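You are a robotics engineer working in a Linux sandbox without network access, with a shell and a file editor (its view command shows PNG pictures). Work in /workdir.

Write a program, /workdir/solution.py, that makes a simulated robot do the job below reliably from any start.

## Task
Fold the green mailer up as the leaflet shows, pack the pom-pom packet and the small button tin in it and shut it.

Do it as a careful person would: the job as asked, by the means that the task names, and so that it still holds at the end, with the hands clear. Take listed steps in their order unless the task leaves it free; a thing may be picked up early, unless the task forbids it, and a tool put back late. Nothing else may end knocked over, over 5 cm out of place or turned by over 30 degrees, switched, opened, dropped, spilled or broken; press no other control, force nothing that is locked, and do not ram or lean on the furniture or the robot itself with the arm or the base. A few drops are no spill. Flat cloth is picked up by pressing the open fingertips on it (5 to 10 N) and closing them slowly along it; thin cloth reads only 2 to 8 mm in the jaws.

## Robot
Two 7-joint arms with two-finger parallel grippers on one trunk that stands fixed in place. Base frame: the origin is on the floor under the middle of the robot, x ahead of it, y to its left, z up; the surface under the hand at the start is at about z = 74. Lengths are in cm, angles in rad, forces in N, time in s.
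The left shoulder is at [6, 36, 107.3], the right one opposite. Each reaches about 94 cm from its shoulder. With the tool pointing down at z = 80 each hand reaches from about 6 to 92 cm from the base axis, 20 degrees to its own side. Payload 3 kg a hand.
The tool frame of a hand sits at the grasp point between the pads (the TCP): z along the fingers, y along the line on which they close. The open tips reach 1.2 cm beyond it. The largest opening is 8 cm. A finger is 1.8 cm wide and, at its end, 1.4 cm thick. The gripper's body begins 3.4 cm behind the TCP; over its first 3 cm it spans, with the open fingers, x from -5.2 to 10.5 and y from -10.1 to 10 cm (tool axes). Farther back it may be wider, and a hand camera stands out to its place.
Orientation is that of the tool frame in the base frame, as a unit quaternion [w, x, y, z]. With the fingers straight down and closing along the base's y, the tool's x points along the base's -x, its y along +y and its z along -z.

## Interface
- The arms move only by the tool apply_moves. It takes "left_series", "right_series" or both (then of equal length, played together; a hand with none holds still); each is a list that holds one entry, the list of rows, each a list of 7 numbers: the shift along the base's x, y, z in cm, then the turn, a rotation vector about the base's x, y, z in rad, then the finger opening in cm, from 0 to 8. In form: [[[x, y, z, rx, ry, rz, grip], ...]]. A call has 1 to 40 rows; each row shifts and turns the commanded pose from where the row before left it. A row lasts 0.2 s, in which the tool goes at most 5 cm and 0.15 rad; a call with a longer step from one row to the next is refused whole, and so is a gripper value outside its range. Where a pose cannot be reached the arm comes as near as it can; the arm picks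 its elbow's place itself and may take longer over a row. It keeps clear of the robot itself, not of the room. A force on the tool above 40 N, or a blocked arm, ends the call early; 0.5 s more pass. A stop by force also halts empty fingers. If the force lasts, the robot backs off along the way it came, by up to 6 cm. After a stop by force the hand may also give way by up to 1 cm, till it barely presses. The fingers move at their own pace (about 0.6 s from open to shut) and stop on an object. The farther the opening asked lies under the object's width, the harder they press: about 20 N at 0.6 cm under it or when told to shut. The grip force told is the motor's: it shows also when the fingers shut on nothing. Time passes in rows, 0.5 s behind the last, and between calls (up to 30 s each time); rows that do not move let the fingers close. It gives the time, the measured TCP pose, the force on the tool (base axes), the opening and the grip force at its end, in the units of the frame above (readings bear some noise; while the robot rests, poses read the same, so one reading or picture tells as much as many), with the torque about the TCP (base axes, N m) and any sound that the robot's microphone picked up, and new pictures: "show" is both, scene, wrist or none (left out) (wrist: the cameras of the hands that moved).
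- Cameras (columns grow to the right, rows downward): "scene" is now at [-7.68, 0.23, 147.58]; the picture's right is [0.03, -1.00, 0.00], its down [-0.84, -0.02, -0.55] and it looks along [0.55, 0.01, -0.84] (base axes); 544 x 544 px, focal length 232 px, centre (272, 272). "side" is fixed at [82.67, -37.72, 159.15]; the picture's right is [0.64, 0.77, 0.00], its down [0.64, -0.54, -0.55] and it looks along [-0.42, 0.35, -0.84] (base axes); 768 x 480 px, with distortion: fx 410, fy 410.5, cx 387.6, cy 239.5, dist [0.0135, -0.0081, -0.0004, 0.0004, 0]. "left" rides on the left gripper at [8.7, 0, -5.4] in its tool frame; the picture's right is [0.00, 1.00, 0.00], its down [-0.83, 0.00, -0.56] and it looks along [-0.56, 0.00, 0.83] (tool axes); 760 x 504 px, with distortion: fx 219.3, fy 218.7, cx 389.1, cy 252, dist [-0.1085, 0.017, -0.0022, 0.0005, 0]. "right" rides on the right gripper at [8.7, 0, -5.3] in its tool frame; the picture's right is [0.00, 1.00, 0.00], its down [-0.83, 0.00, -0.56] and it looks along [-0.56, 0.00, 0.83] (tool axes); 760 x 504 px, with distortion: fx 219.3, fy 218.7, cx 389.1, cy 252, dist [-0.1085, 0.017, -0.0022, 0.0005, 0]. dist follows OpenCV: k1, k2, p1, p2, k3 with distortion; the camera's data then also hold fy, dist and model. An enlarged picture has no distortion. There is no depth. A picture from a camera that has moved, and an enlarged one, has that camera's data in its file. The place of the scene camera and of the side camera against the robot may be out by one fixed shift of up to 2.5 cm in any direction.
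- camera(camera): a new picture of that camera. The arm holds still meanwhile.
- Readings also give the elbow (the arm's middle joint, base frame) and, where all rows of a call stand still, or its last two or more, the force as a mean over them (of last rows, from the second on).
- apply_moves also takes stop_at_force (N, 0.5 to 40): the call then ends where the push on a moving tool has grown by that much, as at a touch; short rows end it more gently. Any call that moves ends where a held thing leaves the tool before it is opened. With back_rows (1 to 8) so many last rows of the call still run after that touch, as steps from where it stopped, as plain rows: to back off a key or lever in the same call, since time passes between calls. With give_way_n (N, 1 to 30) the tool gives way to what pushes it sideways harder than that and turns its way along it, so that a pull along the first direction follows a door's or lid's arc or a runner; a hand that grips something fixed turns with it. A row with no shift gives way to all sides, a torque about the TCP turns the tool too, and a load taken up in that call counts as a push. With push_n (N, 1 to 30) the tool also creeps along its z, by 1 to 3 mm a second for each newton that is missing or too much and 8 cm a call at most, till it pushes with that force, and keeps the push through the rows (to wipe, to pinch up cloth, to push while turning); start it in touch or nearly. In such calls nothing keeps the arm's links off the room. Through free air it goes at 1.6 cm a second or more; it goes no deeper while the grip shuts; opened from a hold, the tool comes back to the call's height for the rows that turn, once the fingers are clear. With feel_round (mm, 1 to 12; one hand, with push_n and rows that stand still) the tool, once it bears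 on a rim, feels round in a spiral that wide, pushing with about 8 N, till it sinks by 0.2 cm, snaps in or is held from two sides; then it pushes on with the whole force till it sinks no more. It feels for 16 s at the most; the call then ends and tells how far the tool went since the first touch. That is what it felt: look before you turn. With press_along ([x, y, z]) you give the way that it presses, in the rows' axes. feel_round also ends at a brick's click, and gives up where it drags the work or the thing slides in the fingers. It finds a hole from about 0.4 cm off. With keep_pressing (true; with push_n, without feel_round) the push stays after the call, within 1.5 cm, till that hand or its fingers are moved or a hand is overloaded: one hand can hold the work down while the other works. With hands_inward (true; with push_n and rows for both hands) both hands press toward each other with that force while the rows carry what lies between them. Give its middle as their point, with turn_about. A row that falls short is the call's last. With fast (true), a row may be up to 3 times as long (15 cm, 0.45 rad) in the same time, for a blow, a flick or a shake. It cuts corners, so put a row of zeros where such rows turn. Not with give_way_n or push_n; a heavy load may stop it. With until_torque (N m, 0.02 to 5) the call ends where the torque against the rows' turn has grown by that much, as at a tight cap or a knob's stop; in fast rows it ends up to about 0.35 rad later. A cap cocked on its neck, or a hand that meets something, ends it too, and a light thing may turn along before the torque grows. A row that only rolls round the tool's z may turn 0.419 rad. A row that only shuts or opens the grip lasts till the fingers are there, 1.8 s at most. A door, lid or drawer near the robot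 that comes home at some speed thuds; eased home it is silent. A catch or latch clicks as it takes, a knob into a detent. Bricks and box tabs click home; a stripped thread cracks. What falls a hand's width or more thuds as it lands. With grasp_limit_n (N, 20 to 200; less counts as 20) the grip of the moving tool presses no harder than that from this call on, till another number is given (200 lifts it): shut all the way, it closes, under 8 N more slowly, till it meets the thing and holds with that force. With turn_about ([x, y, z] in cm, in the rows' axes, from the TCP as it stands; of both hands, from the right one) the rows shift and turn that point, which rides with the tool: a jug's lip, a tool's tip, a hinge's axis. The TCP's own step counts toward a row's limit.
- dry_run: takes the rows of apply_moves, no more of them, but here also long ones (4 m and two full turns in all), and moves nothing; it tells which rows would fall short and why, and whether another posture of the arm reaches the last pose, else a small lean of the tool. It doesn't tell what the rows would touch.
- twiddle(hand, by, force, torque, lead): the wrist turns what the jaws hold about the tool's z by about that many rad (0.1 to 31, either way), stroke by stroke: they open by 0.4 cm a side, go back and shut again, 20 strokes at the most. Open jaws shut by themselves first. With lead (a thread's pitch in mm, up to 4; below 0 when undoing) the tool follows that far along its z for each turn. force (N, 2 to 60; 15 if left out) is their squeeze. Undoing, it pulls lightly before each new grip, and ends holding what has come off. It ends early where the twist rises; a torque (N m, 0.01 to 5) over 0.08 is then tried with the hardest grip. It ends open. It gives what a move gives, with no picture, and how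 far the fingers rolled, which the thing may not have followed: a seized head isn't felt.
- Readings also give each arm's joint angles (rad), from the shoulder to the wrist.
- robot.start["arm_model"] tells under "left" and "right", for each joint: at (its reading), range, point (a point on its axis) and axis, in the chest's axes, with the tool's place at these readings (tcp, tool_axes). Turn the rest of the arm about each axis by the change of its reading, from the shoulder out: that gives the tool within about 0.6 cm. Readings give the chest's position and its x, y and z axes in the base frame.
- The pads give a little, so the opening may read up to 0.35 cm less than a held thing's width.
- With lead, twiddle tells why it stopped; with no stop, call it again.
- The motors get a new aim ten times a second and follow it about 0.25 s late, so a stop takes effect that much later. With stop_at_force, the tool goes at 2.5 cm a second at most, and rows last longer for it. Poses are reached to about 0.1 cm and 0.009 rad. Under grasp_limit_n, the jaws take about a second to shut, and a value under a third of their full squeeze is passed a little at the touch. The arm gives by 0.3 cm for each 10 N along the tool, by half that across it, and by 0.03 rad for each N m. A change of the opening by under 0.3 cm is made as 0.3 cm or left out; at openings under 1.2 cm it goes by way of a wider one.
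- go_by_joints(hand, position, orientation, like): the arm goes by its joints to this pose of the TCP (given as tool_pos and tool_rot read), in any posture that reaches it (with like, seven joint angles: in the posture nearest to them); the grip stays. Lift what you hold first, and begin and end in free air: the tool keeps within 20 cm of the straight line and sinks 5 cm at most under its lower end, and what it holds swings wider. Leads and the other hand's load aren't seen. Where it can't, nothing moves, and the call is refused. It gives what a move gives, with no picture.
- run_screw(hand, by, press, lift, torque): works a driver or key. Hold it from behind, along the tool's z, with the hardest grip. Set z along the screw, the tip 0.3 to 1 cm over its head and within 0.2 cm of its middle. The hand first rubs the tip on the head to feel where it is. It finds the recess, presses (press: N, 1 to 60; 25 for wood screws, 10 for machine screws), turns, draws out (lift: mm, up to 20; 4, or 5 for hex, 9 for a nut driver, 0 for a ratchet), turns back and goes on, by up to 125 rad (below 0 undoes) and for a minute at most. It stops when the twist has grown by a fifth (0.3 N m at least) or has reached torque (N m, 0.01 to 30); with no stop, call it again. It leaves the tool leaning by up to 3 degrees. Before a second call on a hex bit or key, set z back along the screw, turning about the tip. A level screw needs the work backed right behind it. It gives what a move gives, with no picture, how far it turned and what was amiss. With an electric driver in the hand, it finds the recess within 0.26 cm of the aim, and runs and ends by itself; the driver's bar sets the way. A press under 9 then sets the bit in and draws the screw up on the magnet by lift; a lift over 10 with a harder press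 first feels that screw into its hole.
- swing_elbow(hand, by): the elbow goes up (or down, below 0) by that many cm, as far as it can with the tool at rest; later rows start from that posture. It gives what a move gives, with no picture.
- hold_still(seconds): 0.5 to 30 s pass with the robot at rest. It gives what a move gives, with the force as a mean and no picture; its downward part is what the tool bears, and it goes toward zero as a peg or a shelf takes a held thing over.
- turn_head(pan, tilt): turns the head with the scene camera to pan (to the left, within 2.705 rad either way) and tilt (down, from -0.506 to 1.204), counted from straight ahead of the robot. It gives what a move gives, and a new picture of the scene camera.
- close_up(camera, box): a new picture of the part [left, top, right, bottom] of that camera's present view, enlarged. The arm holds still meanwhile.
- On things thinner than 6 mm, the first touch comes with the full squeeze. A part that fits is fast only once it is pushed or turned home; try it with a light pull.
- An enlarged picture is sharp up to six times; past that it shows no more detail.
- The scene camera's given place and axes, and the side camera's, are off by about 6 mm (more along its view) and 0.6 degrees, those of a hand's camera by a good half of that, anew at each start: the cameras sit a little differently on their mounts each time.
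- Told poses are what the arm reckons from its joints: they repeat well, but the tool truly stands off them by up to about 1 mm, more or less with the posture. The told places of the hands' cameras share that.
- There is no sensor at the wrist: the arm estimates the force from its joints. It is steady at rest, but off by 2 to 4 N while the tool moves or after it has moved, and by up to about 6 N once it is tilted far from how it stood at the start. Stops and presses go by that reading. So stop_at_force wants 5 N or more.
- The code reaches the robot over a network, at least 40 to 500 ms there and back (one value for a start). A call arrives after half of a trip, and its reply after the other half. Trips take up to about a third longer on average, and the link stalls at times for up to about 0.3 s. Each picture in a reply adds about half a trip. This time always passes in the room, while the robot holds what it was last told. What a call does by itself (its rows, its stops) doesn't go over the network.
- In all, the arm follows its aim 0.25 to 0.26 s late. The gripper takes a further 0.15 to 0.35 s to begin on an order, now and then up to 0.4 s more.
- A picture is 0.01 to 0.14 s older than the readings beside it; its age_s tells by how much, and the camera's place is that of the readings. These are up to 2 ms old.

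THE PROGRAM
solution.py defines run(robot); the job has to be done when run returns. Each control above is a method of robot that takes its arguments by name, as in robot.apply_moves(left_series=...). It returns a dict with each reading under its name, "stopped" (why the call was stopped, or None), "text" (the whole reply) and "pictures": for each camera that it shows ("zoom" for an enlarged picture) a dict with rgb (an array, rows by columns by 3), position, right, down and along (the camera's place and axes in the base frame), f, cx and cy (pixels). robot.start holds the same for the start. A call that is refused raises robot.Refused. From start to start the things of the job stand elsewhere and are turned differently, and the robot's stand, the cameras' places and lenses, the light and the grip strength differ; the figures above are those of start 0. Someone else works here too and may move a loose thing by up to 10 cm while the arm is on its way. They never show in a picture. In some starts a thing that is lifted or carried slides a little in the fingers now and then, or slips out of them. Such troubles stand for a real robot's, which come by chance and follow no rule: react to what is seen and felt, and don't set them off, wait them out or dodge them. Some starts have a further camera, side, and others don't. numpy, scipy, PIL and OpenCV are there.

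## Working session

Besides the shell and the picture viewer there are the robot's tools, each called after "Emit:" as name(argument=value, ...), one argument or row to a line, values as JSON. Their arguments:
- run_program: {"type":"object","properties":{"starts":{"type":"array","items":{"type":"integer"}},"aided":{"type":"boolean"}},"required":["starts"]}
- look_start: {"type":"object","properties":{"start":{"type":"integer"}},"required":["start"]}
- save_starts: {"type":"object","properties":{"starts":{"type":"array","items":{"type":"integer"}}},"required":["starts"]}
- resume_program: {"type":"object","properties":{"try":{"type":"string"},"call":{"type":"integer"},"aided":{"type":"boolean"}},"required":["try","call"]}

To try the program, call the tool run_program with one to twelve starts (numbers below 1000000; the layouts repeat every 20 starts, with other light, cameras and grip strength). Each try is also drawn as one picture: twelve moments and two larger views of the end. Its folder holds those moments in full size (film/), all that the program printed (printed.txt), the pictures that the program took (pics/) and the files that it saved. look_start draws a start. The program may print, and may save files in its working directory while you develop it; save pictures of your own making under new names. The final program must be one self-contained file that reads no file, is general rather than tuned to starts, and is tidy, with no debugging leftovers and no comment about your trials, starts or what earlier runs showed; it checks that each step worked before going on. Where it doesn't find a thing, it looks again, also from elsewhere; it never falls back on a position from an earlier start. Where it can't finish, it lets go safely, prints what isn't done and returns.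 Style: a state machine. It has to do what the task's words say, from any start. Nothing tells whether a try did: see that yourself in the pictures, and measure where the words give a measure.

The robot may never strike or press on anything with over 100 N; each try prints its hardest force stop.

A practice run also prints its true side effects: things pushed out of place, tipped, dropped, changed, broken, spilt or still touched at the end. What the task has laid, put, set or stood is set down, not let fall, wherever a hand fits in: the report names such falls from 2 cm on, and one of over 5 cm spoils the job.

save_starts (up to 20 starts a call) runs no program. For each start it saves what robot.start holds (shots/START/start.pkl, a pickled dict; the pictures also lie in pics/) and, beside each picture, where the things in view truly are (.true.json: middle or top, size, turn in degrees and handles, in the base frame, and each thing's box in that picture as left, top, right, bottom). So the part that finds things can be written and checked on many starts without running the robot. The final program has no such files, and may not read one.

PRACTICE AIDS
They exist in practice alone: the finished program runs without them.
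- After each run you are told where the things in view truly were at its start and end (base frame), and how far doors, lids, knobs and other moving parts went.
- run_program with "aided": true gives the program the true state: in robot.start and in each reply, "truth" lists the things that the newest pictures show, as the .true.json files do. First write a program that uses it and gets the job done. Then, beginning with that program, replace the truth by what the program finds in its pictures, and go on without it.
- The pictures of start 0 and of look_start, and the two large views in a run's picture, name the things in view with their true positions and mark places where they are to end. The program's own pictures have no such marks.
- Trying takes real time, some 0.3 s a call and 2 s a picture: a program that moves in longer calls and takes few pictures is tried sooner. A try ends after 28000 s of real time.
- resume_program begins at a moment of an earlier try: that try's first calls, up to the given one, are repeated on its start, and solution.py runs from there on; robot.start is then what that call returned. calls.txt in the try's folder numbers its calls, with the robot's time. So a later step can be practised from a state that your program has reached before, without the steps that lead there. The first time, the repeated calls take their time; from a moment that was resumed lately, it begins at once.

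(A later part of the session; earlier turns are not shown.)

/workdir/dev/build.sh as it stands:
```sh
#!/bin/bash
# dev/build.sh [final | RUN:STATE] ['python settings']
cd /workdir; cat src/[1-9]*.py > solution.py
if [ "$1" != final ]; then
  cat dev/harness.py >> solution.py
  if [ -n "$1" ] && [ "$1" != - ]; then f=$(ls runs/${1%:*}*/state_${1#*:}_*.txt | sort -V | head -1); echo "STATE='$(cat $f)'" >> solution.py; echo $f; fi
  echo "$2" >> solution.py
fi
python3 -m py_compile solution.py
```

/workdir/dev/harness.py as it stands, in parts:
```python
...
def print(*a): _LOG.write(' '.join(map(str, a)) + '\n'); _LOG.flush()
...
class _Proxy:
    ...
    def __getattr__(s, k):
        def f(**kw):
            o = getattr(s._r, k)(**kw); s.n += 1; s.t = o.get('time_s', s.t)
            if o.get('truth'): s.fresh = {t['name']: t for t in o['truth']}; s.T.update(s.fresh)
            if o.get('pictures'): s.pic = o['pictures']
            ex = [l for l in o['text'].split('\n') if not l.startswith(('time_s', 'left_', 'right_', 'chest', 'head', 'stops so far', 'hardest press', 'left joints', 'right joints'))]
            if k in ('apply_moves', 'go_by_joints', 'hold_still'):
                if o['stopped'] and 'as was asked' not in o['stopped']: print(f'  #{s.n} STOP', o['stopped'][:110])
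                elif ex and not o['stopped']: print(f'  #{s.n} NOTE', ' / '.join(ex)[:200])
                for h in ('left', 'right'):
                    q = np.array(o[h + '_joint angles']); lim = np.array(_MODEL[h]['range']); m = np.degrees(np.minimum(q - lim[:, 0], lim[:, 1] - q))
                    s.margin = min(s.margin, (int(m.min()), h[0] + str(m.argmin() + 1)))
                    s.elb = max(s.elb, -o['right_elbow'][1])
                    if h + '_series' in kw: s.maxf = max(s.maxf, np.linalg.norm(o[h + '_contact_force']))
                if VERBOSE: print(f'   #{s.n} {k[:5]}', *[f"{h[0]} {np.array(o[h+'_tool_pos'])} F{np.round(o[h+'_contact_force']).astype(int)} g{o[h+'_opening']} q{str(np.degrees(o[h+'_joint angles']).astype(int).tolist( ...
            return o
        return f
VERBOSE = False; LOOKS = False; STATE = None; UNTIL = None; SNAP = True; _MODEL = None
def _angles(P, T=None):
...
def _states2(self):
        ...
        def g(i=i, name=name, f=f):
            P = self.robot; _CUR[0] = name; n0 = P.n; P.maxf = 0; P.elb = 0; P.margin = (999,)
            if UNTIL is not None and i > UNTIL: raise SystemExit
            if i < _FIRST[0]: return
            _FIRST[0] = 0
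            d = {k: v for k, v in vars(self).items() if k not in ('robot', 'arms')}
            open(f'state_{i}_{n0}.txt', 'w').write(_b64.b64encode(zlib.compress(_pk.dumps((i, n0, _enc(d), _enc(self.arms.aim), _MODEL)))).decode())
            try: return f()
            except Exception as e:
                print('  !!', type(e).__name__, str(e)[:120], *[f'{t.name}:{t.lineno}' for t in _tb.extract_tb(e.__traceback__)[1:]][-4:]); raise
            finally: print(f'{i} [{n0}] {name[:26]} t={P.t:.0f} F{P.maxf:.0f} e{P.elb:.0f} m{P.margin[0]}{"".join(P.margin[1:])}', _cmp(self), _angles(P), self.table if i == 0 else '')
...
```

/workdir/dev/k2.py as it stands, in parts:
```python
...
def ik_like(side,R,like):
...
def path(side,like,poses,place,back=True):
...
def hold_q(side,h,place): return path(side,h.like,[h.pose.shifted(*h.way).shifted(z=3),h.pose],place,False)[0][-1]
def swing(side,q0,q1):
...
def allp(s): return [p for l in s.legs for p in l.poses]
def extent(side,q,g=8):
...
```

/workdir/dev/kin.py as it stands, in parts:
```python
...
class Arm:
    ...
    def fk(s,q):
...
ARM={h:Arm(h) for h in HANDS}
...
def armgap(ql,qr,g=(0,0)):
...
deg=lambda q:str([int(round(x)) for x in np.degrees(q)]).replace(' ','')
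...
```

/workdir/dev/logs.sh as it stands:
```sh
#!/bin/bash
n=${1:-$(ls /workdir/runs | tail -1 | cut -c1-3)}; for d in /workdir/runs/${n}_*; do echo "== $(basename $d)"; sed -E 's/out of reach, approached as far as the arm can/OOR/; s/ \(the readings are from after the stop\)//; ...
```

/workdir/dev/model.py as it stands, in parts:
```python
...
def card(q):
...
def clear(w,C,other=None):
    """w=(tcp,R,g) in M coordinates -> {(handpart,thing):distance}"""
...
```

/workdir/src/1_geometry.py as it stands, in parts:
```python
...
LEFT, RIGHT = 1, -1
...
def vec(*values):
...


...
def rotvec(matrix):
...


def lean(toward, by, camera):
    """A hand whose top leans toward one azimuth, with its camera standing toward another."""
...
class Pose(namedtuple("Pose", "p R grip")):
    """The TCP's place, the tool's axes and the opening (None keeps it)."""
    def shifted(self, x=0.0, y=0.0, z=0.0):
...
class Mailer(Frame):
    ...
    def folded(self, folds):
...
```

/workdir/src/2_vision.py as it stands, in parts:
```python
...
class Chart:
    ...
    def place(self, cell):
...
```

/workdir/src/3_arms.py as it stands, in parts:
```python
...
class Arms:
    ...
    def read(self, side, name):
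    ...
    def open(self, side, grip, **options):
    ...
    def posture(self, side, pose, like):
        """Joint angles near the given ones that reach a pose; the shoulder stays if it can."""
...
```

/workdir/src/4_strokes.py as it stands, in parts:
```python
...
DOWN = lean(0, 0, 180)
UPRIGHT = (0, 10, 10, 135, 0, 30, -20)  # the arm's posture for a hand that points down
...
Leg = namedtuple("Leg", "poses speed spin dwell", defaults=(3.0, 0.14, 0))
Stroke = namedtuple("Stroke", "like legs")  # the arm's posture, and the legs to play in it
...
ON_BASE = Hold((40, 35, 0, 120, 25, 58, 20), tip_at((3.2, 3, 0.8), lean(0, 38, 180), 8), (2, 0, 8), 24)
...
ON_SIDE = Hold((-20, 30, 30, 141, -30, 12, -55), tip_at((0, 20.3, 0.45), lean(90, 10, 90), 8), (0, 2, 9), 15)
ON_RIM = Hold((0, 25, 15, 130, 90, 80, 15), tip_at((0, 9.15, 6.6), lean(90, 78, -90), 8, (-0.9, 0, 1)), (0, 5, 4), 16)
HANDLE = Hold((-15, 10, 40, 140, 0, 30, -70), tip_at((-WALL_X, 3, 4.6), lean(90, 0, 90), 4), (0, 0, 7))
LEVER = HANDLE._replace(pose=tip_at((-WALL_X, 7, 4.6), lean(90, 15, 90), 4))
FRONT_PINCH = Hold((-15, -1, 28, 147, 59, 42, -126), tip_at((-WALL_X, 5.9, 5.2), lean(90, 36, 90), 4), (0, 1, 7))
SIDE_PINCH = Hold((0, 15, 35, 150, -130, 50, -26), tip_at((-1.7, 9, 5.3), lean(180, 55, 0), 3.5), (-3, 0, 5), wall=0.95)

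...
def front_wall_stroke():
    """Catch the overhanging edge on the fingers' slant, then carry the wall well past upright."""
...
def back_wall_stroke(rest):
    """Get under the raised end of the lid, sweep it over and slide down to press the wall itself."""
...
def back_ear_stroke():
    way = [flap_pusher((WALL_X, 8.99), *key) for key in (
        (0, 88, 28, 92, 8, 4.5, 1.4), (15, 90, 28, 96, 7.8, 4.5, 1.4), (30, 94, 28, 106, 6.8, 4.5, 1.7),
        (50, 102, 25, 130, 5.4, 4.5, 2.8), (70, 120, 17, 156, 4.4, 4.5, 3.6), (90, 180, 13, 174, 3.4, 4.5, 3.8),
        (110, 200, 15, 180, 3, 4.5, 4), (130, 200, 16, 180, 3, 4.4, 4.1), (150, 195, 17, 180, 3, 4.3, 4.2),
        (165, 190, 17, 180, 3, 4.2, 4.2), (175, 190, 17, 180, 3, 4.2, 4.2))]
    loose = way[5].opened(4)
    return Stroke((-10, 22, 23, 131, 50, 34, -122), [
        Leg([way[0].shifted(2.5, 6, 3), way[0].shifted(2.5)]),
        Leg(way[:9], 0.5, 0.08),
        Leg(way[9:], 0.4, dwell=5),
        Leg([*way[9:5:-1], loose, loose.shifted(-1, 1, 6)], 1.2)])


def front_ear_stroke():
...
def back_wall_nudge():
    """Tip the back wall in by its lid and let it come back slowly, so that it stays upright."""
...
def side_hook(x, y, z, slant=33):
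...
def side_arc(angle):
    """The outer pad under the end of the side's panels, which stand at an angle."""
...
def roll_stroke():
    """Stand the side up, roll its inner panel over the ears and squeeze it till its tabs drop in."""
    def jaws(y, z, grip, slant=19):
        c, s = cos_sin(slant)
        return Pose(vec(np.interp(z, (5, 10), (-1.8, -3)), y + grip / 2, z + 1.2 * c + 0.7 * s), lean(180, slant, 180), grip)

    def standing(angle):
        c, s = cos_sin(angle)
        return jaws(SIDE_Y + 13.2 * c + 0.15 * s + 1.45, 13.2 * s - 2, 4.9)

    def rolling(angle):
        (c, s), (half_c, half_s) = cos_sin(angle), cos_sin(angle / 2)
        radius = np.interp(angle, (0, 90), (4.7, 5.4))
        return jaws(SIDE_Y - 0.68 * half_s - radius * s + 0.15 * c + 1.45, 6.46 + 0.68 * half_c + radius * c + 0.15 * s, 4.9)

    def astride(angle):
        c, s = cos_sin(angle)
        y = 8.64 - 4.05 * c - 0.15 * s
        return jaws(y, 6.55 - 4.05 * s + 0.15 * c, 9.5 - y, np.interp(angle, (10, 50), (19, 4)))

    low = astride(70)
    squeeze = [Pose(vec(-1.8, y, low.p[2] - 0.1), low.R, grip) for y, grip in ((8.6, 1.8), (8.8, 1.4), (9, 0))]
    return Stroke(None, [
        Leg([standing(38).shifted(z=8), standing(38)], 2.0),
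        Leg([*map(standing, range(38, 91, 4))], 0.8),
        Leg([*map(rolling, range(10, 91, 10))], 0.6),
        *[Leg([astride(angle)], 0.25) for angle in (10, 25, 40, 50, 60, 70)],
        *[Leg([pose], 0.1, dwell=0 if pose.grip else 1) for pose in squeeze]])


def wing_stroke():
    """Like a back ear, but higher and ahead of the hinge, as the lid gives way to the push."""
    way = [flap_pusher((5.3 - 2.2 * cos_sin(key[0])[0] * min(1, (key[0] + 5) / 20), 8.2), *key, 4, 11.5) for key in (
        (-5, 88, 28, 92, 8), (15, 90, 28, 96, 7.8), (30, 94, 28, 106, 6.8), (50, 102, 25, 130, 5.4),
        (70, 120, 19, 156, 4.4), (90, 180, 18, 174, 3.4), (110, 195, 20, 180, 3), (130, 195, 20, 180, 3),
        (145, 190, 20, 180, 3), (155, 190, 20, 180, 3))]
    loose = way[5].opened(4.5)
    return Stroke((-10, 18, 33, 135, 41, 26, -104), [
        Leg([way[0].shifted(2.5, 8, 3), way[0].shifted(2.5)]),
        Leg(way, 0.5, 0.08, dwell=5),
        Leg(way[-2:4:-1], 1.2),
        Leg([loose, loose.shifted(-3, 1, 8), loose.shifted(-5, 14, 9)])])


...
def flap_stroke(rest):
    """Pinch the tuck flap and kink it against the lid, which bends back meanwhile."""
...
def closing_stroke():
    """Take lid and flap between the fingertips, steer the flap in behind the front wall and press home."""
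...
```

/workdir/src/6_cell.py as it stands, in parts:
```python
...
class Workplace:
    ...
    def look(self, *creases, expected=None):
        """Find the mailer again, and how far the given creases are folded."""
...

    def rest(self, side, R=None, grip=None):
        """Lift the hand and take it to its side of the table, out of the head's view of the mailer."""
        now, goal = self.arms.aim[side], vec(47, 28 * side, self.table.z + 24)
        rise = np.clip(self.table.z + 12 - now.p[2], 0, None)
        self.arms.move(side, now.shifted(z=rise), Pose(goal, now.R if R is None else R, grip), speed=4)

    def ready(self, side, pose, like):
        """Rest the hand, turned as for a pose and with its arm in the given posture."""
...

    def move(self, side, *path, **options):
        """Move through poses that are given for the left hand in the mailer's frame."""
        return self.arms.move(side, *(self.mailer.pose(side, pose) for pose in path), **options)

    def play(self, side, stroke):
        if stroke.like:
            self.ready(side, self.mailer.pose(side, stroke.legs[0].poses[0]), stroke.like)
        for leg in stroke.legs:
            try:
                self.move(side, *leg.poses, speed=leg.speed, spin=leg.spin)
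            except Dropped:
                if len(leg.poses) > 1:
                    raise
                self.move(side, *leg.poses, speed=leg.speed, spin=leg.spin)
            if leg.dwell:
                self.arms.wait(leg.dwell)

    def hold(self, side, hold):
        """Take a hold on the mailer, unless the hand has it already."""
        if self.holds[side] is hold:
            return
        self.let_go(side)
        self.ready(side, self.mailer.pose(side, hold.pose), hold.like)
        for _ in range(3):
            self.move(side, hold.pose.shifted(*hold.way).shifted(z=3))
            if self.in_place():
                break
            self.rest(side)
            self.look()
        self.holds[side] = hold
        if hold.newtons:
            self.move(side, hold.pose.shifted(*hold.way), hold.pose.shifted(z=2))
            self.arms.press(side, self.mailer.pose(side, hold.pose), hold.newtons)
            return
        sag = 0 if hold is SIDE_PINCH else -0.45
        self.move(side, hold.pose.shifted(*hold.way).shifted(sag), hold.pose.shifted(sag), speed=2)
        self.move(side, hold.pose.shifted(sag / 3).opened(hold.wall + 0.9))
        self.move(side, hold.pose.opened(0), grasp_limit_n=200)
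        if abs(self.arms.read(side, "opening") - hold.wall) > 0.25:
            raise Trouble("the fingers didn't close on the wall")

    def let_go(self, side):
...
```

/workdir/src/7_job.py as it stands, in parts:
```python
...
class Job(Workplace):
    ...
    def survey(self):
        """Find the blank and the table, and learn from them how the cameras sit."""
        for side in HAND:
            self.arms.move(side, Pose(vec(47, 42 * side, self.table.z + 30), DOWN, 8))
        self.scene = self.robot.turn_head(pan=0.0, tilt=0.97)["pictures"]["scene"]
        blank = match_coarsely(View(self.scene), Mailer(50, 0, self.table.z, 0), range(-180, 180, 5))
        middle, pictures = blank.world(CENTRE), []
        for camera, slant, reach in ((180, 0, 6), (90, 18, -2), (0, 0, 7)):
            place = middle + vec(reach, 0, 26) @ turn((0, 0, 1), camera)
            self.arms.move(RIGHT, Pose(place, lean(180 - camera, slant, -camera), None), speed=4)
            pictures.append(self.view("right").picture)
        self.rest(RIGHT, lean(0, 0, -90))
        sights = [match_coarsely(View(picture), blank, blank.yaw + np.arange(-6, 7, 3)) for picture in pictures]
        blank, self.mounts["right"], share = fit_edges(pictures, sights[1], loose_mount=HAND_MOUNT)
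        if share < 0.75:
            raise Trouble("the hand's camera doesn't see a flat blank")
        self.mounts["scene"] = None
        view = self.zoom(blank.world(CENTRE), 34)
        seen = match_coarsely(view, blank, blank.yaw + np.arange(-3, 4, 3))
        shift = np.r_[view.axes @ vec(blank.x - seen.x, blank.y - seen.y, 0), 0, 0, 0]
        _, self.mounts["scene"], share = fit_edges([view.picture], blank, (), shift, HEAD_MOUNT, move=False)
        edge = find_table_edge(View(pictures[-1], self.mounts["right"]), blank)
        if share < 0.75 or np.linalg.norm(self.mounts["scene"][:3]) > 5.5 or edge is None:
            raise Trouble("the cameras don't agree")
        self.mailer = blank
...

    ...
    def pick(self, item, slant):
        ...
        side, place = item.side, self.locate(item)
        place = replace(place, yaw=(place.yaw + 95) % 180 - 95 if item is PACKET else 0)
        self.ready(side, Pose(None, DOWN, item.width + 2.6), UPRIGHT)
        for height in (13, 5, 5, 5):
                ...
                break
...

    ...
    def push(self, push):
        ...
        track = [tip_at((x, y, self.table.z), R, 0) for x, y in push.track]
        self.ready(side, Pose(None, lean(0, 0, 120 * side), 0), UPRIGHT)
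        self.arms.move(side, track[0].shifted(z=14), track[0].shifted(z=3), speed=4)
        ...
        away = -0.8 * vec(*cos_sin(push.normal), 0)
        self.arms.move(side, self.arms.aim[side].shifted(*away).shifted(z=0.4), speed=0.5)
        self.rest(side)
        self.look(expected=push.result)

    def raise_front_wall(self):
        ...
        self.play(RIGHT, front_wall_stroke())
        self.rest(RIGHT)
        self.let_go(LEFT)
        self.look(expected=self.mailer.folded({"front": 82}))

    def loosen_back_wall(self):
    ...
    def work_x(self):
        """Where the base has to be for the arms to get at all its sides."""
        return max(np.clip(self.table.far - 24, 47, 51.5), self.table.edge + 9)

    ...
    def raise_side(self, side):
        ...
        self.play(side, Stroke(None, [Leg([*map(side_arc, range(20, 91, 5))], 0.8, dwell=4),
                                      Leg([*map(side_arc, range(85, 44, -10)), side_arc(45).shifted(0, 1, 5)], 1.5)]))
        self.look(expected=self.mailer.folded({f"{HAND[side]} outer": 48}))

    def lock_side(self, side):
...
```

```bash
cd /workdir; cat >> dev/k2.py <<'E'
def leave(side,q0,folds,place,hold=None):
    up=ik_like(side,DOWN,UPRIGHT); C=mo.card(folds); best=(99,); g=(99,)
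    qo=hold_q(-side,hold,place) if hold else None
    for i,q in enumerate(np.linspace(q0,up,12)):
        p,R=kin.ARM[H[side]].fk(q)[:2]; d=mo.clear((p-vec(*place,74),R,6),C); k=min(d,key=d.get); best=min(best,(round(float(d[k]),1),k,i))
        if hold: g=min(g,kin.armgap(*((q,qo) if side==1 else (qo,q)))[0])
    return best,swing(side,q0,up)[0][0],g[0]
def study2(tag,side,like,poses,hold,place,folds):
    Q,m=path(side,like,poses,place,False); g=''
    if hold:
        qo=hold_q(-side,hold,place); g=min(kin.armgap(*((q,qo) if side==1 else (qo,q)))[0] for q in Q[::-3])
    print(tag,place[0],kin.deg(Q[0]),'end',kin.deg(Q[-1]),m,'q6',int(np.degrees(abs(Q[:,5]).min())),'rate',int(np.degrees(abs(np.diff(Q,axis=0)).max())),max(extent(side,q) for q in Q[::2]),g,'leave',*leave(side,Q[-1],folds,place,hold))
WALLS=dict(front=85,back=88); EARS=dict(WALLS,Lfe=90,Rfe=90,Lbe=90,Rbe=90); TRAY=dict(EARS,Lo=90,Ro=90,Lt=85,Rt=85,Li=95,Ri=95); WINGS=dict(TRAY,Lw=90,Rw=90)
E
cat > /tmp/a.py <<'E'
from k2 import *
s=roll_stroke(); s=Stroke(UPRIGHT,s.legs+[Leg([s.legs[-1].poses[0].shifted(-1,0,9)])])
for n,s,h,f in (('roll',s,FRONT_PINCH,TRAY),('be',back_ear_stroke(),ON_SIDE,dict(EARS,Rfe=0)),('wing',wing_stroke(),SIDE_PINCH,WINGS),('flap',flap_stroke(0),SIDE_PINCH,dict(WINGS,lid=-20,tuck=60))):
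  for d in (-15,0,15):
    for x in (49,54):
      like=vec(*s.like); like[0]+=d; like[2]-=d
      study2(n,-1,like,allp(s),h,(x,0),f)
E
dev/py /tmp/a.py | cat
```

```text
roll 49 [-15,-13,28,152,5,21,9] end [-39,29,69,139,-52,38,71] (12, 4, 0.0) q6 3 rate 35 (53.7, 'elb') (1.4, ('w7', 'body2')) leave (2.6, ('tip+', 'Ro'), 2) 51.3 5.6
roll 54 [-15,-13,28,152,5,21,9] end [-20,23,49,133,-36,33,57] (20, 4, 0.0) q6 7 rate 17 (48.6, 'elb') (1.4, ('w7', 'body2')) leave (4.0, ('black', 'Rw'), 1) 46.3 5.7
roll 49 [0,-12,12,152,-4,21,15] end [-23,17,54,141,-33,29,59] (13, 4, 0.0) q6 4 rate 19 (48.4, 'elb') (1.4, ('w7', 'body2')) leave (3.1, ('black', 'Rw'), 2) 45.5 5.6
roll 54 [0,-12,12,152,-4,21,15] end [-5,18,35,134,-25,30,49] (20, 4, 0.0) q6 0 rate 12 (45.9, 'elb') (1.4, ('w7', 'body2')) leave (3.9, ('black', 'lid'), 1) 45.1 5.7
roll 49 [15,-12,-4,152,-12,21,21] end [-5,12,37,142,-21,26,50] (14, 4, 0.0) q6 1 rate 14 (47.1, 'elb') (1.4, ('w7', 'body2')) leave (3.4, ('black', 'lid'), 1) 45.1 5.6
roll 54 [15,-12,-4,152,-12,21,21] end [8,16,22,134,-16,29,43] (20, 4, 0.0) q6 0 rate 12 (47.1, 'elb') (1.4, ('w7', 'body2')) leave (3.9, ('black', 'lid'), 1) 45.1 5.7
be 49 [-25,-15,37,146,48,53,-109] end [84,22,-44,142,27,14,11] (28, 4, 0.0) q6 1 rate 16 (49.4, 'elb') (6.6, ('disc', 'disc')) leave (2.0, ('black', 'Rw'), 0) 45.5 13.2
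be 54 [-25,-15,37,146,48,53,-109] end [71,25,-37,134,23,17,10] (28, 4, 0.0) q6 6 rate 14 (50.2, 'elb') (7.2, ('disc', 'disc')) leave (2.0, ('black', 'Rw'), 0) 45.4 13.6
be 49 [-10,-13,23,146,44,50,-106] end [85,22,-45,142,28,14,10] (27, 4, 0.0) q6 3 rate 16 (46.4, 'elb') (6.4, ('disc', 'disc')) leave (2.0, ('black', 'Rw'), 0) 45.5 13.2
be 54 [-10,-13,23,146,44,50,-106] end [73,26,-39,134,26,17,8] (27, 4, 0.0) q6 8 rate 14 (47.0, 'elb') (6.8, ('disc', 'disc')) leave (2.0, ('black', 'Rw'), 0) 45.4 13.6
be 49 [5,-13,8,147,41,48,-104] end [86,23,-46,141,30,15,9] (27, 4, 0.0) q6 4 rate 17 (45.7, 'elb') (6.2, ('disc', 'disc')) leave (2.0, ('black', 'Rw'), 0) 45.5 13.2
be 54 [5,-13,8,147,41,48,-104] end [76,27,-41,133,30,18,6] (27, 4, 0.0) q6 9 rate 14 (45.7, 'elb') (6.3, ('disc', 'disc')) leave (2.0, ('black', 'Rw'), 0) 45.4 13.1
wing 49 [-25,-15,37,146,48,53,-109] end [57,-20,-40,159,-45,25,51] (14, 4, 0.0) q6 5 rate 23 (53.6, 'elb') (4.0, ('body2', 'w7')) leave (10.4, ('tip+', 'Rw'), 0) 53.6 17.6
wing 54 [-25,-15,37,146,48,53,-109] end [56,-11,-39,153,-33,21,40] (21, 4, 0.0) q6 9 rate 18 (49.3, 'elb') (4.0, ('body2', 'w7')) leave (10.4, ('tip+', 'Rw'), 0) 49.3 18.0
wing 49 [-10,-13,23,146,44,50,-106] end [62,-22,-46,159,-49,27,53] (15, 4, 0.0) q6 6 rate 24 (54.9, 'elb') (4.0, ('body2', 'w7')) leave (10.4, ('tip+', 'Rw'), 0) 54.9 17.6
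wing 54 [-10,-13,23,146,44,50,-106] end [63,-12,-47,152,-37,22,42] (21, 4, 0.0) q6 9 rate 18 (50.2, 'elb') (4.0, ('body2', 'w7')) leave (10.4, ('tip+', 'Rw'), 0) 50.2 18.0
wing 49 [5,-13,8,147,41,48,-104] end [71,-25,-55,158,-56,31,58] (16, 4, 0.0) q6 6 rate 23 (57.4, 'elb') (4.0, ('body2', 'w7')) leave (10.4, ('tip+', 'Rw'), 0) 57.4 17.6
wing 54 [5,-13,8,147,41,48,-104] end [73,-14,-57,151,-43,25,47] (22, 4, 0.0) q6 10 rate 18 (52.0, 'elb') (3.2, ('w6', 'disc')) leave (10.4, ('tip+', 'Rw'), 0) 52.0 18.0
flap 49 [-25,-16,37,147,13,46,-88] end [11,3,25,135,-74,24,10] (26, 4, 0.0) q6 23 rate 18 (43.4, 'elb') (6.8, ('w7', 'body2')) leave (3.7, ('tip+', 'tuck'), 2) 45.1 6.9
flap 54 [-25,-16,37,147,13,46,-88] end [15,9,17,128,-73,23,6] (26, 4, 0.0) q6 22 rate 17 (45.6, 'elb') (6.8, ('w7', 'body2')) leave (4.2, ('tip-', 'tuck'), 0) 45.1 7.4
flap 49 [-10,-14,22,147,7,45,-83] end [25,3,11,136,-73,23,10] (26, 4, 0.0) q6 21 rate 20 (43.8, 'elb') (6.8, ('w7', 'body2')) leave (3.7, ('tip+', 'tuck'), 2) 45.1 6.9
flap 54 [-10,-14,22,147,7,45,-83] end [31,9,0,128,-71,21,5] (26, 4, 0.0) q6 18 rate 20 (44.7, 'elb') (6.8, ('w7', 'body2')) leave (4.2, ('tip-', 'tuck'), 0) 45.1 7.4
flap 49 [5,-13,7,148,2,45,-80] end [41,3,-6,136,-72,23,9] (26, 4, 0.0) q6 18 rate 21 (45.8, 'elb') (6.8, ('w7', 'body2')) leave (3.7, ('tip+', 'tuck'), 2) 45.2 6.9
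flap 54 [5,-13,7,148,2,45,-80] end [52,9,-21,129,-67,18,3] (26, 4, 0.0) q6 12 rate 23 (45.8, 'elb') (6.8, ('w7', 'body2')) leave (4.2, ('tip-', 'tuck'), 0) 45.4 7.4
```

```bash
cd /workdir; python3 - <<'E'
p='src/6_cell.py'; s=open(p).read()
a=s.index("    def rest(self, side,"); b=s.index("    def move(self, side")
s=s[:a]+'''    def ready(self, side, R, like, grip=None):
        """Stand by at that side of the table, with the hand so turned and the arm in a posture."""
        pose, now = Pose(vec(48, 27 * side, self.table.z + 38) + 14 * R[:, 2], R, grip), self.arms.aim[side]
        if np.linalg.norm(pose.p - now.p) > 0.5 or np.linalg.norm(rotvec(R @ now.R.T)) > 0.03:
            self.arms.swing(side, pose, like)
        if grip is not None and grip != now.grip:
            self.arms.open(side, grip)

    def rest(self, side, grip=None):
        self.ready(side, DOWN, UPRIGHT, grip)

'''+s[b:]
s=s.replace("""            self.ready(side, self.mailer.pose(side, stroke.legs[0].poses[0]), stroke.like)
""","""            first = self.mailer.pose(side, stroke.legs[0].poses[0])
            self.rest(side)
            self.ready(side, first.R, stroke.like, first.grip)
""")
s=s.replace("""        self.ready(side, self.mailer.pose(side, hold.pose), hold.like)
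        for _ in range(3):
""","""        for _ in range(3):
            self.rest(side)
            self.ready(side, self.mailer.pose(side, hold.pose).R, hold.like, hold.pose.grip)
""")
open(p,'w').write(s)

p='src/4_strokes.py'; s=open(p).read()
s=s.replace("lean(90, 0, 90), 4), (0, 0, 7))","lean(90, 0, 90), 4), (0, 0, 19))")
s=s.replace("Leg([loose, loose.shifted(-3, 1, 8), loose.shifted(-5, 14, 9)])])","Leg([loose, loose.shifted(-3, 1, 8)])])")
s=s.replace("    return Stroke(None, [\n        Leg([standing(38)","    return Stroke((15, -12, -4, 152, -12, 21, 21), [\n        Leg([standing(38)")
s=s.replace("Stroke((-10, 22, 23, 131, 50, 34, -122)","Stroke((-5, 22, 18, 131, 50, 34, -122)")
open(p,'w').write(s)

p='src/7_job.py'; s=open(p).read()
s=s.replace("""            self.arms.move(side, Pose(vec(47, 42 * side, self.table.z + 30), DOWN, 8))
""","""            self.arms.move(side, Pose(vec(48, 32 * side, self.table.z + 30), DOWN, 8))
""").replace("self.rest(RIGHT, lean(0, 0, -90))","self.rest(RIGHT)")
s=s.replace("self.ready(side, Pose(None, DOWN, item.width + 2.6), UPRIGHT)","self.rest(side, item.width + 2.6)")
s=s.replace("self.ready(side, Pose(None, lean(0, 0, 120 * side), 0), UPRIGHT)","self.rest(side, 0)")
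s=s.replace("""        self.arms.move(side, self.arms.aim[side].shifted(*away).shifted(z=0.4), speed=0.5)
""","""        self.arms.move(side, self.arms.aim[side].shifted(*away).shifted(z=0.4), speed=0.5)
        self.arms.move(side, self.arms.aim[side].shifted(z=12), speed=4)
""")
s=s.replace("return max(np.clip(self.table.far - 24, 47, 51.5), self.table.edge + 9)","return max(min(self.table.far - 17, 52), self.table.edge + 9)")
s=s.replace("""side_arc(45).shifted(0, 1, 5)], 1.5)]))
""","""side_arc(45).shifted(0, 1, 5)], 1.5)]))
        self.rest(side)
""")
open(p,'w').write(s)
E
cat > /tmp/a.py <<'E'
from k2 import *
s=roll_stroke(); s=Stroke(s.like,s.legs+[Leg([s.legs[-1].poses[0].shifted(-1,0,9)])])
hook=Stroke((0, 25, 20, 135, 75, 40, -55), [Leg([side_hook(-4.2, 24.5, 6),*map(side_arc,range(15,91,15)),side_arc(45),side_arc(45).shifted(0,1,5)])])
for n,s,h,f in (('roll',s,FRONT_PINCH,TRAY),('be',back_ear_stroke(),ON_SIDE,dict(EARS,Rfe=0)),('fe',front_ear_stroke(),ON_SIDE,EARS),('nudge',back_wall_nudge(),FRONT_PINCH,EARS),('hook',hook,FRONT_PINCH,dict(EARS,Ro=48)),('wing',wing_stroke(),SIDE_PINCH,WINGS),('flap',flap_stroke(0),SIDE_PINCH,dict(WINGS,lid=-20,tuck=60)),('close',closing_stroke(),ON_RIM,dict(WINGS,lid=90,tuck=90))):
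      study2(n,-1,s.like,allp(s),h,(52,0),f)
for n,f,X in (('ON_BASE',dict(front=85),(31,51)),('ON_BACK',dict(front=85,back=20),(38,49)),('ON_SIDE',WALLS,(38,52)),('ON_RIM',dict(WINGS,lid=90,tuck=90),(52,)),('HANDLE',WALLS,(31,38,52)),('LEVER',dict(front=85,back=25),(38,49)),('FRONT_PINCH',TRAY,(52,)),('SIDE_PINCH',WINGS,(52,))):
    h=globals()[n]
    for x in X: study2(n,-1,h.like,[h.pose.shifted(*h.way).shifted(z=3),h.pose,h.pose.shifted(*h.way)],None,(x,0),f)
for x in (31,40,51):
    s=front_wall_stroke(); study2('front',-1,s.like,allp(s),ON_BASE,(x,0),dict(front=85))
for x in (38,49):
    s=back_wall_stroke(27); study2('back',-1,s.like,allp(s),ON_SIDE,(x,0),WALLS)
E
dev/py /tmp/a.py | cat
```

```text
roll 52 [15,-12,-4,152,-12,21,21] end [4,14,27,138,-18,28,46] (18, 4, 0.0) q6 0 rate 14 (47.1, 'elb') (1.4, ('w7', 'body2')) leave (3.7, ('black', 'lid'), 1) 45.1 5.7
be 52 [-5,-13,18,146,43,50,-105] end [78,24,-42,137,28,16,8] (27, 4, 0.0) q6 6 rate 15 (45.7, 'elb') (6.6, ('disc', 'disc')) leave (2.0, ('black', 'Rw'), 0) 45.4 13.5
fe 52 [10,-12,3,146,52,51,-23] end [20,14,7,138,75,33,-41] (22, 4, 0.0) q6 27 rate 4 (46.3, 'elb') (14.2, ('disc', 'body2')) leave (3.2, ('black', 'Rw'), 0) 45.1 19.2
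nudge 52 [0,-13,12,148,4,45,9] end [2,-4,17,131,1,53,17] (26, 4, 0.0) q6 45 rate 5 (45.1, 'elb') (3.1, ('disc', 'body2')) leave (9.6, ('body', 'tuck'), 0) 45.1 15.0
hook 52 [0,-13,13,146,48,50,-21] end [5,4,16,144,53,33,-25] (25, 4, 0.0) q6 23 rate 8 (45.1, 'elb') (5.6, ('disc', 'body2')) leave (3.1, ('tip-', 'Ri'), 0) 45.1 14.5
wing 52 [-10,-13,23,146,44,50,-106] end [74,2,-41,142,-22,23,47] (27, 4, 0.0) q6 8 rate 20 (46.1, 'elb') (4.0, ('body2', 'w7')) leave (4.7, ('tip+', 'Rw'), 2) 45.9 6.3
flap 52 [-10,-14,22,147,7,45,-83] end [29,6,4,131,-72,22,7] (26, 4, 0.0) q6 19 rate 19 (44.3, 'elb') (6.8, ('w7', 'body2')) leave (4.2, ('tip+', 'tuck'), 1) 45.1 7.2
close 52 [-10,-12,22,143,8,64,-84] end [1,20,36,120,-5,55,-51] (31, 4, 0.0) q6 16 rate 11 (45.4, 'elb') (7.0, ('w7', 'black')) leave (8.9, ('tip-', 'lid'), 0) 45.1 10.5
ON_BASE 31 [40,-7,-28,134,4,89,11] end [52,24,-14,124,30,68,18] (38, 4, 0.0) q6 59 rate 2 (47.9, 'elb')  leave (7.9, ('tip-', 'back'), 0) 45.1 99
ON_BASE 51 [40,-7,-28,134,4,89,11] end [40,50,-17,79,28,90,15] (39, 4, 0.0) q6 81 rate 5 (47.9, 'elb')  leave (7.9, ('tip-', 'back'), 0) 45.2 99
ON_BACK 38 [-10,-10,19,138,31,80,24] end [0,32,22,113,25,59,34] (35, 4, 0.0) q6 45 rate 3 (45.1, 'elb')  leave (4.6, ('tip+', 'lid'), 0) 45.1 99
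ON_BACK 49 [-10,-10,19,138,31,80,24] end [2,48,19,85,18,72,39] (35, 4, 0.0) q6 58 rate 5 (45.7, 'elb')  leave (4.6, ('tip+', 'lid'), 0) 45.1 99
ON_SIDE 38 [-20,-15,33,147,25,46,-96] end [-16,-4,43,165,42,18,-103] (8, 4, 0.0) q6 1 rate 5 (44.0, 'elb')  leave (5.1, ('black', 'Rw'), 2) 45.1 99
ON_SIDE 52 [-20,-15,33,147,25,46,-96] end [-21,15,34,143,4,22,-81] (26, 4, 0.0) q6 10 rate 4 (47.9, 'elb')  leave (6.1, ('black', 'Rw'), 0) 47.7 99
ON_RIM 52 [0,-11,6,144,86,78,47] end [-1,28,4,132,88,76,20] (29, 4, 0.0) q6 71 rate 3 (46.7, 'elb')  leave (6.0, ('tip-', 'Ro'), 0) 46.7 99
HANDLE 31 [-15,-14,27,147,9,46,-85] end [9,-34,51,153,32,54,-55] (14, 4, 0.0) q6 16 rate 34 (43.0, 'elb')  leave (2.5, ('tip-', 'tuck'), 3) 45.1 99
HANDLE 38 [-15,-14,27,147,9,46,-85] end [-5,-26,56,147,28,51,-59] (21, 4, 0.0) q6 19 rate 18 (43.0, 'elb')  leave (3.5, ('tip-', 'tuck'), 3) 45.1 99
HANDLE 52 [-15,-14,27,147,9,46,-85] end [-9,2,48,130,-2,49,-49] (26, 4, 0.0) q6 27 rate 3 (43.0, 'elb')  leave (4.7, ('body', 'tuck'), 1) 45.1 99
LEVER 38 [-15,-14,28,147,30,46,-99] end [-1,-35,47,158,51,49,-82] (13, 4, 0.0) q6 0 rate 7 (43.0, 'elb')  leave (17.0, ('tip+', 'front'), 0) 45.1 99
LEVER 49 [-15,-14,28,147,30,46,-99] end [-12,-14,47,144,35,41,-81] (25, 4, 0.0) q6 5 rate 4 (43.0, 'elb')  leave (17.0, ('tip+', 'front'), 0) 45.1 99
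FRONT_PINCH 52 [-15,-14,27,146,55,54,-115] end [-6,13,38,142,71,24,-125] (27, 4, 0.0) q6 15 rate 3 (43.2, 'elb')  leave (1.1, ('body', 'Rw'), 1) 45.1 99
SIDE_PINCH 52 [0,-5,5,134,-138,6,-38] end [17,14,23,146,-125,44,-25] (25, 5, 0.0) q6 5 rate 3 (46.3, 'elb')  leave (2.2, ('tip-', 'Rw'), 1) 45.1 99
front 31 [20,-10,-13,152,-29,11,-146] end [1,1,68,160,-73,28,-43] (1, 4, 0.0) q6 8 rate 15 (47.9, 'elb') (-0.6, ('disc', 'body2')) leave (3.1, ('tip+', 'front'), 1) 45.1 -5.5
front 40 [20,-10,-13,152,-29,11,-146] end [18,6,36,154,-83,26,-48] (10, 4, 0.0) q6 8 rate 10 (47.9, 'elb') (2.0, ('cam', 'w7')) leave (3.5, ('tip-', 'front'), 1) 45.1 -2.5
front 51 [20,-10,-13,152,-29,11,-146] end [29,13,12,143,-85,21,-59] (18, 4, 0.0) q6 8 rate 12 (47.9, 'elb') (2.0, ('cam', 'w7')) leave (4.2, ('tip+', 'front'), 0) 45.1 0.6
back 38 [20,-13,-9,150,-7,33,17] end [20,-6,0,134,5,64,17] (23, 4, 0.0) q6 32 rate 5 (47.7, 'elb') (1.4, ('disc', 'body2')) leave (8.2, ('body', 'tuck'), 0) 45.5 25.5
back 49 [20,-13,-9,150,-7,33,17] end [18,11,-3,113,4,69,14] (23, 4, 0.0) q6 32 rate 7 (47.7, 'elb') (5.9, ('disc', 'body2')) leave (8.2, ('body', 'tuck'), 0) 45.3 30.0
```

```bash
cd /workdir; python3 - <<'E'
p='src/4_strokes.py'; s=open(p).read()
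s=s.replace("lean(90, 36, 90), 4), (0, 1, 7))","lean(90, 36, 90), 4), (-0.5, 5, 9))").replace("3.5), (-3, 0, 5), wall","3.5), (-5, 0, 7), wall")
open(p,'w').write(s)
p='src/7_job.py'; s=open(p).read()
s=s.replace("""        self.rest(RIGHT)
        self.let_go(LEFT)
        self.look(expected=self.mailer.folded({"front": 82}))""","""        self.let_go(LEFT)
        self.rest(RIGHT)
        self.look(expected=self.mailer.folded({"front": 82}))""")
open(p,'w').write(s)
p='dev/harness.py'; s=open(p).read()
s=s.replace("elif ex and not o['stopped']","elif ex and not o['stopped']").replace("STATE = None;","STATE = None; PEEK = False;")
s=s.replace("""            o = getattr(s._r, k)(**kw)""","""            if PEEK and k == 'apply_moves': kw['show'] = 'scene'
            o = getattr(s._r, k)(**kw)""")
s=s.replace("""if h + '_series' in kw or kw.get('hand') == h])""","""if h + '_series' in kw or kw.get('hand') == h], _angles(s) if PEEK and k == 'apply_moves' else '')""")
open(p,'w').write(s)
E
dev/build.sh - 'LOOKS=False;UNTIL=12'
```

```text
(no output)
```

Emit:
run_program(
  starts=[28],
  aided=true,
)

```text
start 28: the program ran to its end; ended at 540 s after 284 calls; force stops 1, the hardest at 40 N; side effects: kit mailer front is still touched; picture: runs/057_start28/film.png
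truly, at the start (base frame, cm): green mailer middle [52.5, 4.2, 74.1], turned -27.0 degrees; pom-pom packet middle [54.8, 38.3, 74.9], turned -125.0 degrees; green mailer inside top [52.7, 4.6, 74.3], turned -27.0 degrees; small button tin middle [45.7, -21.4, 74.9], turned 88.0 degrees; green mailer left lid wing middle [51.0, 24.5, 74.1], turned to 0.0 degrees (shut 90.0, open 0.0); green mailer lid middle [60.4, 19.8, 74.1], turned to -0.0 degrees (shut 90.0, open 0.0); green mailer tuck flap middle [64.1, 27.1, 74.1], turned to -0.0 degrees (shut 90.0, open 0.0); green mailer left back ear middle [46.2, 17.1, 74.1], turned to 0.0 degrees (shut 90.0, open 0.0); green mailer right front ear middle [58.9, -8.7, 74.1], turned to -0.0 degrees (shut 90.0, open 0.0); green mailer back wall middle [56.5, 12.1, 74.1], turned to -0.0 degrees (shut 90.0, open 0.0); green mailer right inner wall middle [69.8, -4.6, 74.1], turned to 0.0 degrees (shut 90.0, open 0.0); green mailer right wall top middle [66.8, -3.0, 74.1], turned to 0.0 degrees (shut 90.0, open 0.0); green mailer right outer wall middle [63.7, -1.4, 74.1], turned to -0.0 degrees (shut 90.0, open 0.0); green mailer right lid wing middle [69.8, 15.0, 74.1], turned to 0.0 degrees (shut 90.0, open 0.0); green mailer left outer wall middle [41.4, 9.8, 74.1], turned to -0.0 degrees (shut 90.0, open 0.0); green mailer left wall top middle [38.3, 11.4, 74.1], turned to -0.0 degrees (shut 90.0, open 0.0)
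truly, at the end (base frame, cm): green mailer middle [52.4, -0.1, 74.2], turned -90.0 degrees; pom-pom packet middle [54.8, 38.3, 74.9], turned -125.0 degrees; green mailer inside top [52.8, -0.1, 74.3], turned -90.0 degrees; small button tin middle [57.0, -33.6, 74.9], turned 89.0 degrees; green mailer left front ear middle [49.1, 9.3, 77.2], turned to 79.8 degrees (shut 90.0, open 0.0); green mailer front wall middle [46.7, -0.1, 77.3], turned to 89.5 degrees (shut 90.0, open 0.0); green mailer left back ear middle [55.9, 9.0, 77.5], turned to 89.6 degrees (shut 90.0, open 0.0); green mailer left outer wall middle [52.3, 12.4, 74.2], turned to 0.7 degrees (shut 90.0, open 0.0); green mailer left wall top middle [52.3, 15.9, 74.2], turned to -0.1 degrees (shut 90.0, open 0.0); green mailer back wall middle [58.5, 0.0, 77.3], turned to 82.0 degrees (shut 90.0, open 0.0); green mailer left lid wing middle [59.6, 10.5, 85.9], turned to -1.4 degrees (shut 90.0, open 0.0); green mailer left inner wall middle [52.3, 19.4, 74.3], turned to 0.1 degrees (shut 90.0, open 0.0); green mailer lid middle [59.6, 0.0, 85.9], turned to 0.9 degrees (shut 90.0, open 0.0); green mailer right front ear middle [49.3, -9.3, 77.2], turned to 85.5 degrees (shut 90.0, open 0.0); green mailer right back ear middle [56.1, -8.9, 77.5], turned to 92.9 degrees (shut 90.0, open 0.0); green mailer right outer wall middle [52.5, -11.7, 76.4], turned to 44.1 degrees (shut 90.0, open 0.0)
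truly, parts that move: green mailer left lid wing turns from 90 (shut) to 0 (open) degrees: 0 at the start, -2.8 to 0.9 on the way, -1.4 at the end; green mailer lid turns from 90 (shut) to 0 (open) degrees: -0 at the start, -0 to 9.1 on the way, 0.9 at the end; green mailer tuck flap turns from 90 (shut) to 0 (open) degrees: -0 at the start, -0 to 5 on the way, 1.5 at the end; green mailer left back ear turns from 90 (shut) to 0 (open) degrees: 0 at the start, -37.7 to 153.7 on the way, 89.6 at the end; green mailer right front ear turns from 90 (shut) to 0 (open) degrees: -0 at the start, -18.6 to 140.3 on the way, 85.5 at the end; green mailer back wall turns from 90 (shut) to 0 (open) degrees: -0 at the start, -0 to 150.8 on the way, 82 at the end; green mailer right inner wall turns from 90 (shut) to 0 (open) degrees: 0 at the start, 0 to 6.1 on the way, 1.4 at the end; green mailer right wall top turns from 90 (shut) to 0 (open) degrees: 0 at the start, -0.2 to 6.8 on the way, 1.4 at the end
```

```bash
cd /workdir; dev/logs.sh
```

```text
== 057_start28
0 [0] find the mailer t=21 F2 e36 m26r4 (52.6,4.3,63.4) err(0.1,0.1,0.4)  Table(z=74.0, edge=33.09, far=82.09)
1 [14] make room for the blank t=43 F2 e37 m26r4 (52.6,4.3,63.4) err(0.1,0.1,0.4)  
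  #63 STOP stopped in row 8 (right hand): the force on the tool passed its limit at 40 N (the readings are from after the
2 [35] square the blank to the ta t=132 F3 e34 m26l4 (41.6,3.9,4.9) err(0.1,0.0,-0.1)  
3 [89] make room for the hands t=132 F0 e0 m999 (41.6,3.9,4.9) err(0.1,0.0,-0.1)  
4 [91] raise the front wall t=185 F27 e37 m21r4 (41.8,3.9,5.3) err(0.2,0.1,0.3) front=84 Lfe=-6 Rfe=-6 
5 [114] loosen the back wall t=254 F19 e34 m26l4 (49.5,0.0,0.3) err(0.2,0.1,0.3) back=28 front=90 Lfe=-6 Rfe=-6 
6 [152] raise the back wall t=314 F21 e37 m23r4 (49.2,0.0,-0.7) err(0.2,0.1,0.3) back=88 front=83 Lbe=-17 Lfe=-6 
7 [179] bring the mailer within ea t=340 F2 e34 m26l4 (52.2,-0.1,0.4) err(0.2,0.1,0.4) back=83 front=84 Lbe=-16 Rbe=-16 Lfe=-6 Rfe=-6 
8 [194] turn in the right back ear t=381 F18 e34 m26l4 (52.1,0.1,0.1) err(0.2,0.3,0.1) back=69 front=84 Lbe=-16 Lfe=-6 Rfe=-6 
9 [215] turn in the right front ea t=406 F4 e36 m26r4 (52.3,0.1,0.5) err(0.3,0.3,0.5) back=70 front=75 Lbe=-15 Lfe=-6 
10 [226] turn in the left back ear t=451 F16 e36 m26l4 (52.1,-0.1,0.7) err(0.1,0.1,0.7) back=69 front=75 Rbe=93 Lfe=-6 Rfe=81 
11 [246] turn in the left front ear t=476 F4 e36 m26l4 (52.3,-0.2,0.3) err(0.2,0.0,0.3) back=69 front=75 Rbe=93 Rfe=81 
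12 [256] raise the right side wall t=540 F12 e36 m26l4 (52.6,-0.3,0.1) err(0.2,-0.2,0.1) back=82 front=90 Lbe=90 Rbe=93 Lfe=80 Rfe=86 Ro=44 
```

```bash
cd /workdir; python3 - <<'E'
p='dev/harness.py'; s=open(p).read()
s=s.replace("""            if UNTIL is not None and i > UNTIL: raise SystemExit
""","").replace("""            try: return f()
""","""            if UNTIL is not None and i > UNTIL: raise SystemExit
            try: return f()
""")
open(p,'w').write(s)
E
dev/build.sh 057:12 'UNTIL=12'
```

```text
runs/057_start28/state_12_256.txt
```

Emit:
resume_program(
  try="057_start28",
  call=256,
  aided=true,
)

```text
start 28: the program ran to its end; ended at 540 s after 28 calls; force stops 1, the hardest at 40 N; side effects: kit mailer front is still touched; picture: runs/058_start28/film.png
truly, at the start (base frame, cm): green mailer middle [52.5, 4.2, 74.1], turned -27.0 degrees; pom-pom packet middle [54.8, 38.3, 74.9], turned -125.0 degrees; green mailer inside top [52.7, 4.6, 74.3], turned -27.0 degrees; small button tin middle [45.7, -21.4, 74.9], turned 88.0 degrees; green mailer left lid wing middle [51.0, 24.5, 74.1], turned to 0.0 degrees (shut 90.0, open 0.0); green mailer lid middle [60.4, 19.8, 74.1], turned to -0.0 degrees (shut 90.0, open 0.0); green mailer tuck flap middle [64.1, 27.1, 74.1], turned to -0.0 degrees (shut 90.0, open 0.0); green mailer left back ear middle [46.2, 17.1, 74.1], turned to 0.0 degrees (shut 90.0, open 0.0); green mailer right front ear middle [58.9, -8.7, 74.1], turned to -0.0 degrees (shut 90.0, open 0.0); green mailer back wall middle [56.5, 12.1, 74.1], turned to -0.0 degrees (shut 90.0, open 0.0); green mailer right inner wall middle [69.8, -4.6, 74.1], turned to 0.0 degrees (shut 90.0, open 0.0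); green mailer right wall top middle [66.8, -3.0, 74.1], turned to 0.0 degrees (shut 90.0, open 0.0); green mailer right outer wall middle [63.7, -1.4, 74.1], turned to -0.0 degrees (shut 90.0, open 0.0); green mailer right lid wing middle [69.8, 15.0, 74.1], turned to 0.0 degrees (shut 90.0, open 0.0); green mailer left outer wall middle [41.4, 9.8, 74.1], turned to -0.0 degrees (shut 90.0, open 0.0); green mailer left wall top middle [38.3, 11.4, 74.1], turned to -0.0 degrees (shut 90.0, open 0.0)
truly, at the end (base frame, cm): green mailer middle [52.5, 0.0, 74.2], turned -89.0 degrees; pom-pom packet middle [54.8, 38.3, 74.9], turned -125.0 degrees; green mailer inside top [52.9, 0.0, 74.3], turned -89.0 degrees; small button tin middle [57.0, -33.6, 74.9], turned 89.0 degrees; green mailer left front ear middle [49.2, 9.4, 77.2], turned to 79.8 degrees (shut 90.0, open 0.0); green mailer front wall middle [46.8, 0.0, 77.3], turned to 89.6 degrees (shut 90.0, open 0.0); green mailer left back ear middle [56.0, 9.1, 77.5], turned to 89.6 degrees (shut 90.0, open 0.0); green mailer left outer wall middle [52.3, 12.5, 74.2], turned to 0.3 degrees (shut 90.0, open 0.0); green mailer left wall top middle [52.3, 16.0, 74.2], turned to -0.1 degrees (shut 90.0, open 0.0); green mailer back wall middle [58.6, 0.1, 77.3], turned to 81.9 degrees (shut 90.0, open 0.0); green mailer left lid wing middle [59.6, 10.7, 85.9], turned to -1.4 degrees (shut 90.0, open 0.0); green mailer left inner wall middle [52.2, 19.4, 74.2], turned to 0.1 degrees (shut 90.0, open 0.0); green mailer lid middle [59.7, 0.1, 85.8], turned to 0.9 degrees (shut 90.0, open 0.0); green mailer right front ear middle [49.4, -9.2, 77.2], turned to 85.5 degrees (shut 90.0, open 0.0); green mailer right back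 ear middle [56.2, -8.8, 77.5], turned to 92.9 degrees (shut 90.0, open 0.0); green mailer right outer wall middle [52.6, -11.6, 76.4], turned to 43.9 degrees (shut 90.0, open 0.0)
truly, parts that move: green mailer left lid wing turns from 90 (shut) to 0 (open) degrees: 0 at the start, -3.4 to 0.9 on the way, -1.4 at the end; green mailer lid turns from 90 (shut) to 0 (open) degrees: -0 at the start, -0 to 9.1 on the way, 0.9 at the end; green mailer tuck flap turns from 90 (shut) to 0 (open) degrees: -0 at the start, -0 to 5.3 on the way, 1.5 at the end; green mailer left back ear turns from 90 (shut) to 0 (open) degrees: 0 at the start, -37.7 to 153.7 on the way, 89.6 at the end; green mailer right front ear turns from 90 (shut) to 0 (open) degrees: -0 at the start, -18.6 to 140.3 on the way, 85.5 at the end; green mailer back wall turns from 90 (shut) to 0 (open) degrees: -0 at the start, -0 to 150.8 on the way, 81.9 at the end; green mailer right inner wall turns from 90 (shut) to 0 (open) degrees: 0 at the start, 0 to 5.5 on the way, 1.4 at the end; green mailer right wall top turns from 90 (shut) to 0 (open) degrees: 0 at the start, -0.2 to 6.3 on the way, 1.4 at the end
```

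```bash
cd /workdir; dev/logs.sh; dev/build.sh 058:13 'UNTIL=13;PEEK=True;VERBOSE=True'
```

```text
== 058_start28
12 [256] raise the right side wall t=540 F14 e36 m26l4 (52.7,-0.2,0.3) err(0.2,-0.2,-0.7) back=82 front=90 Lbe=90 Rbe=93 Lfe=80 Rfe=86 Ro=44 
runs/058_start28/state_13_284.txt
```

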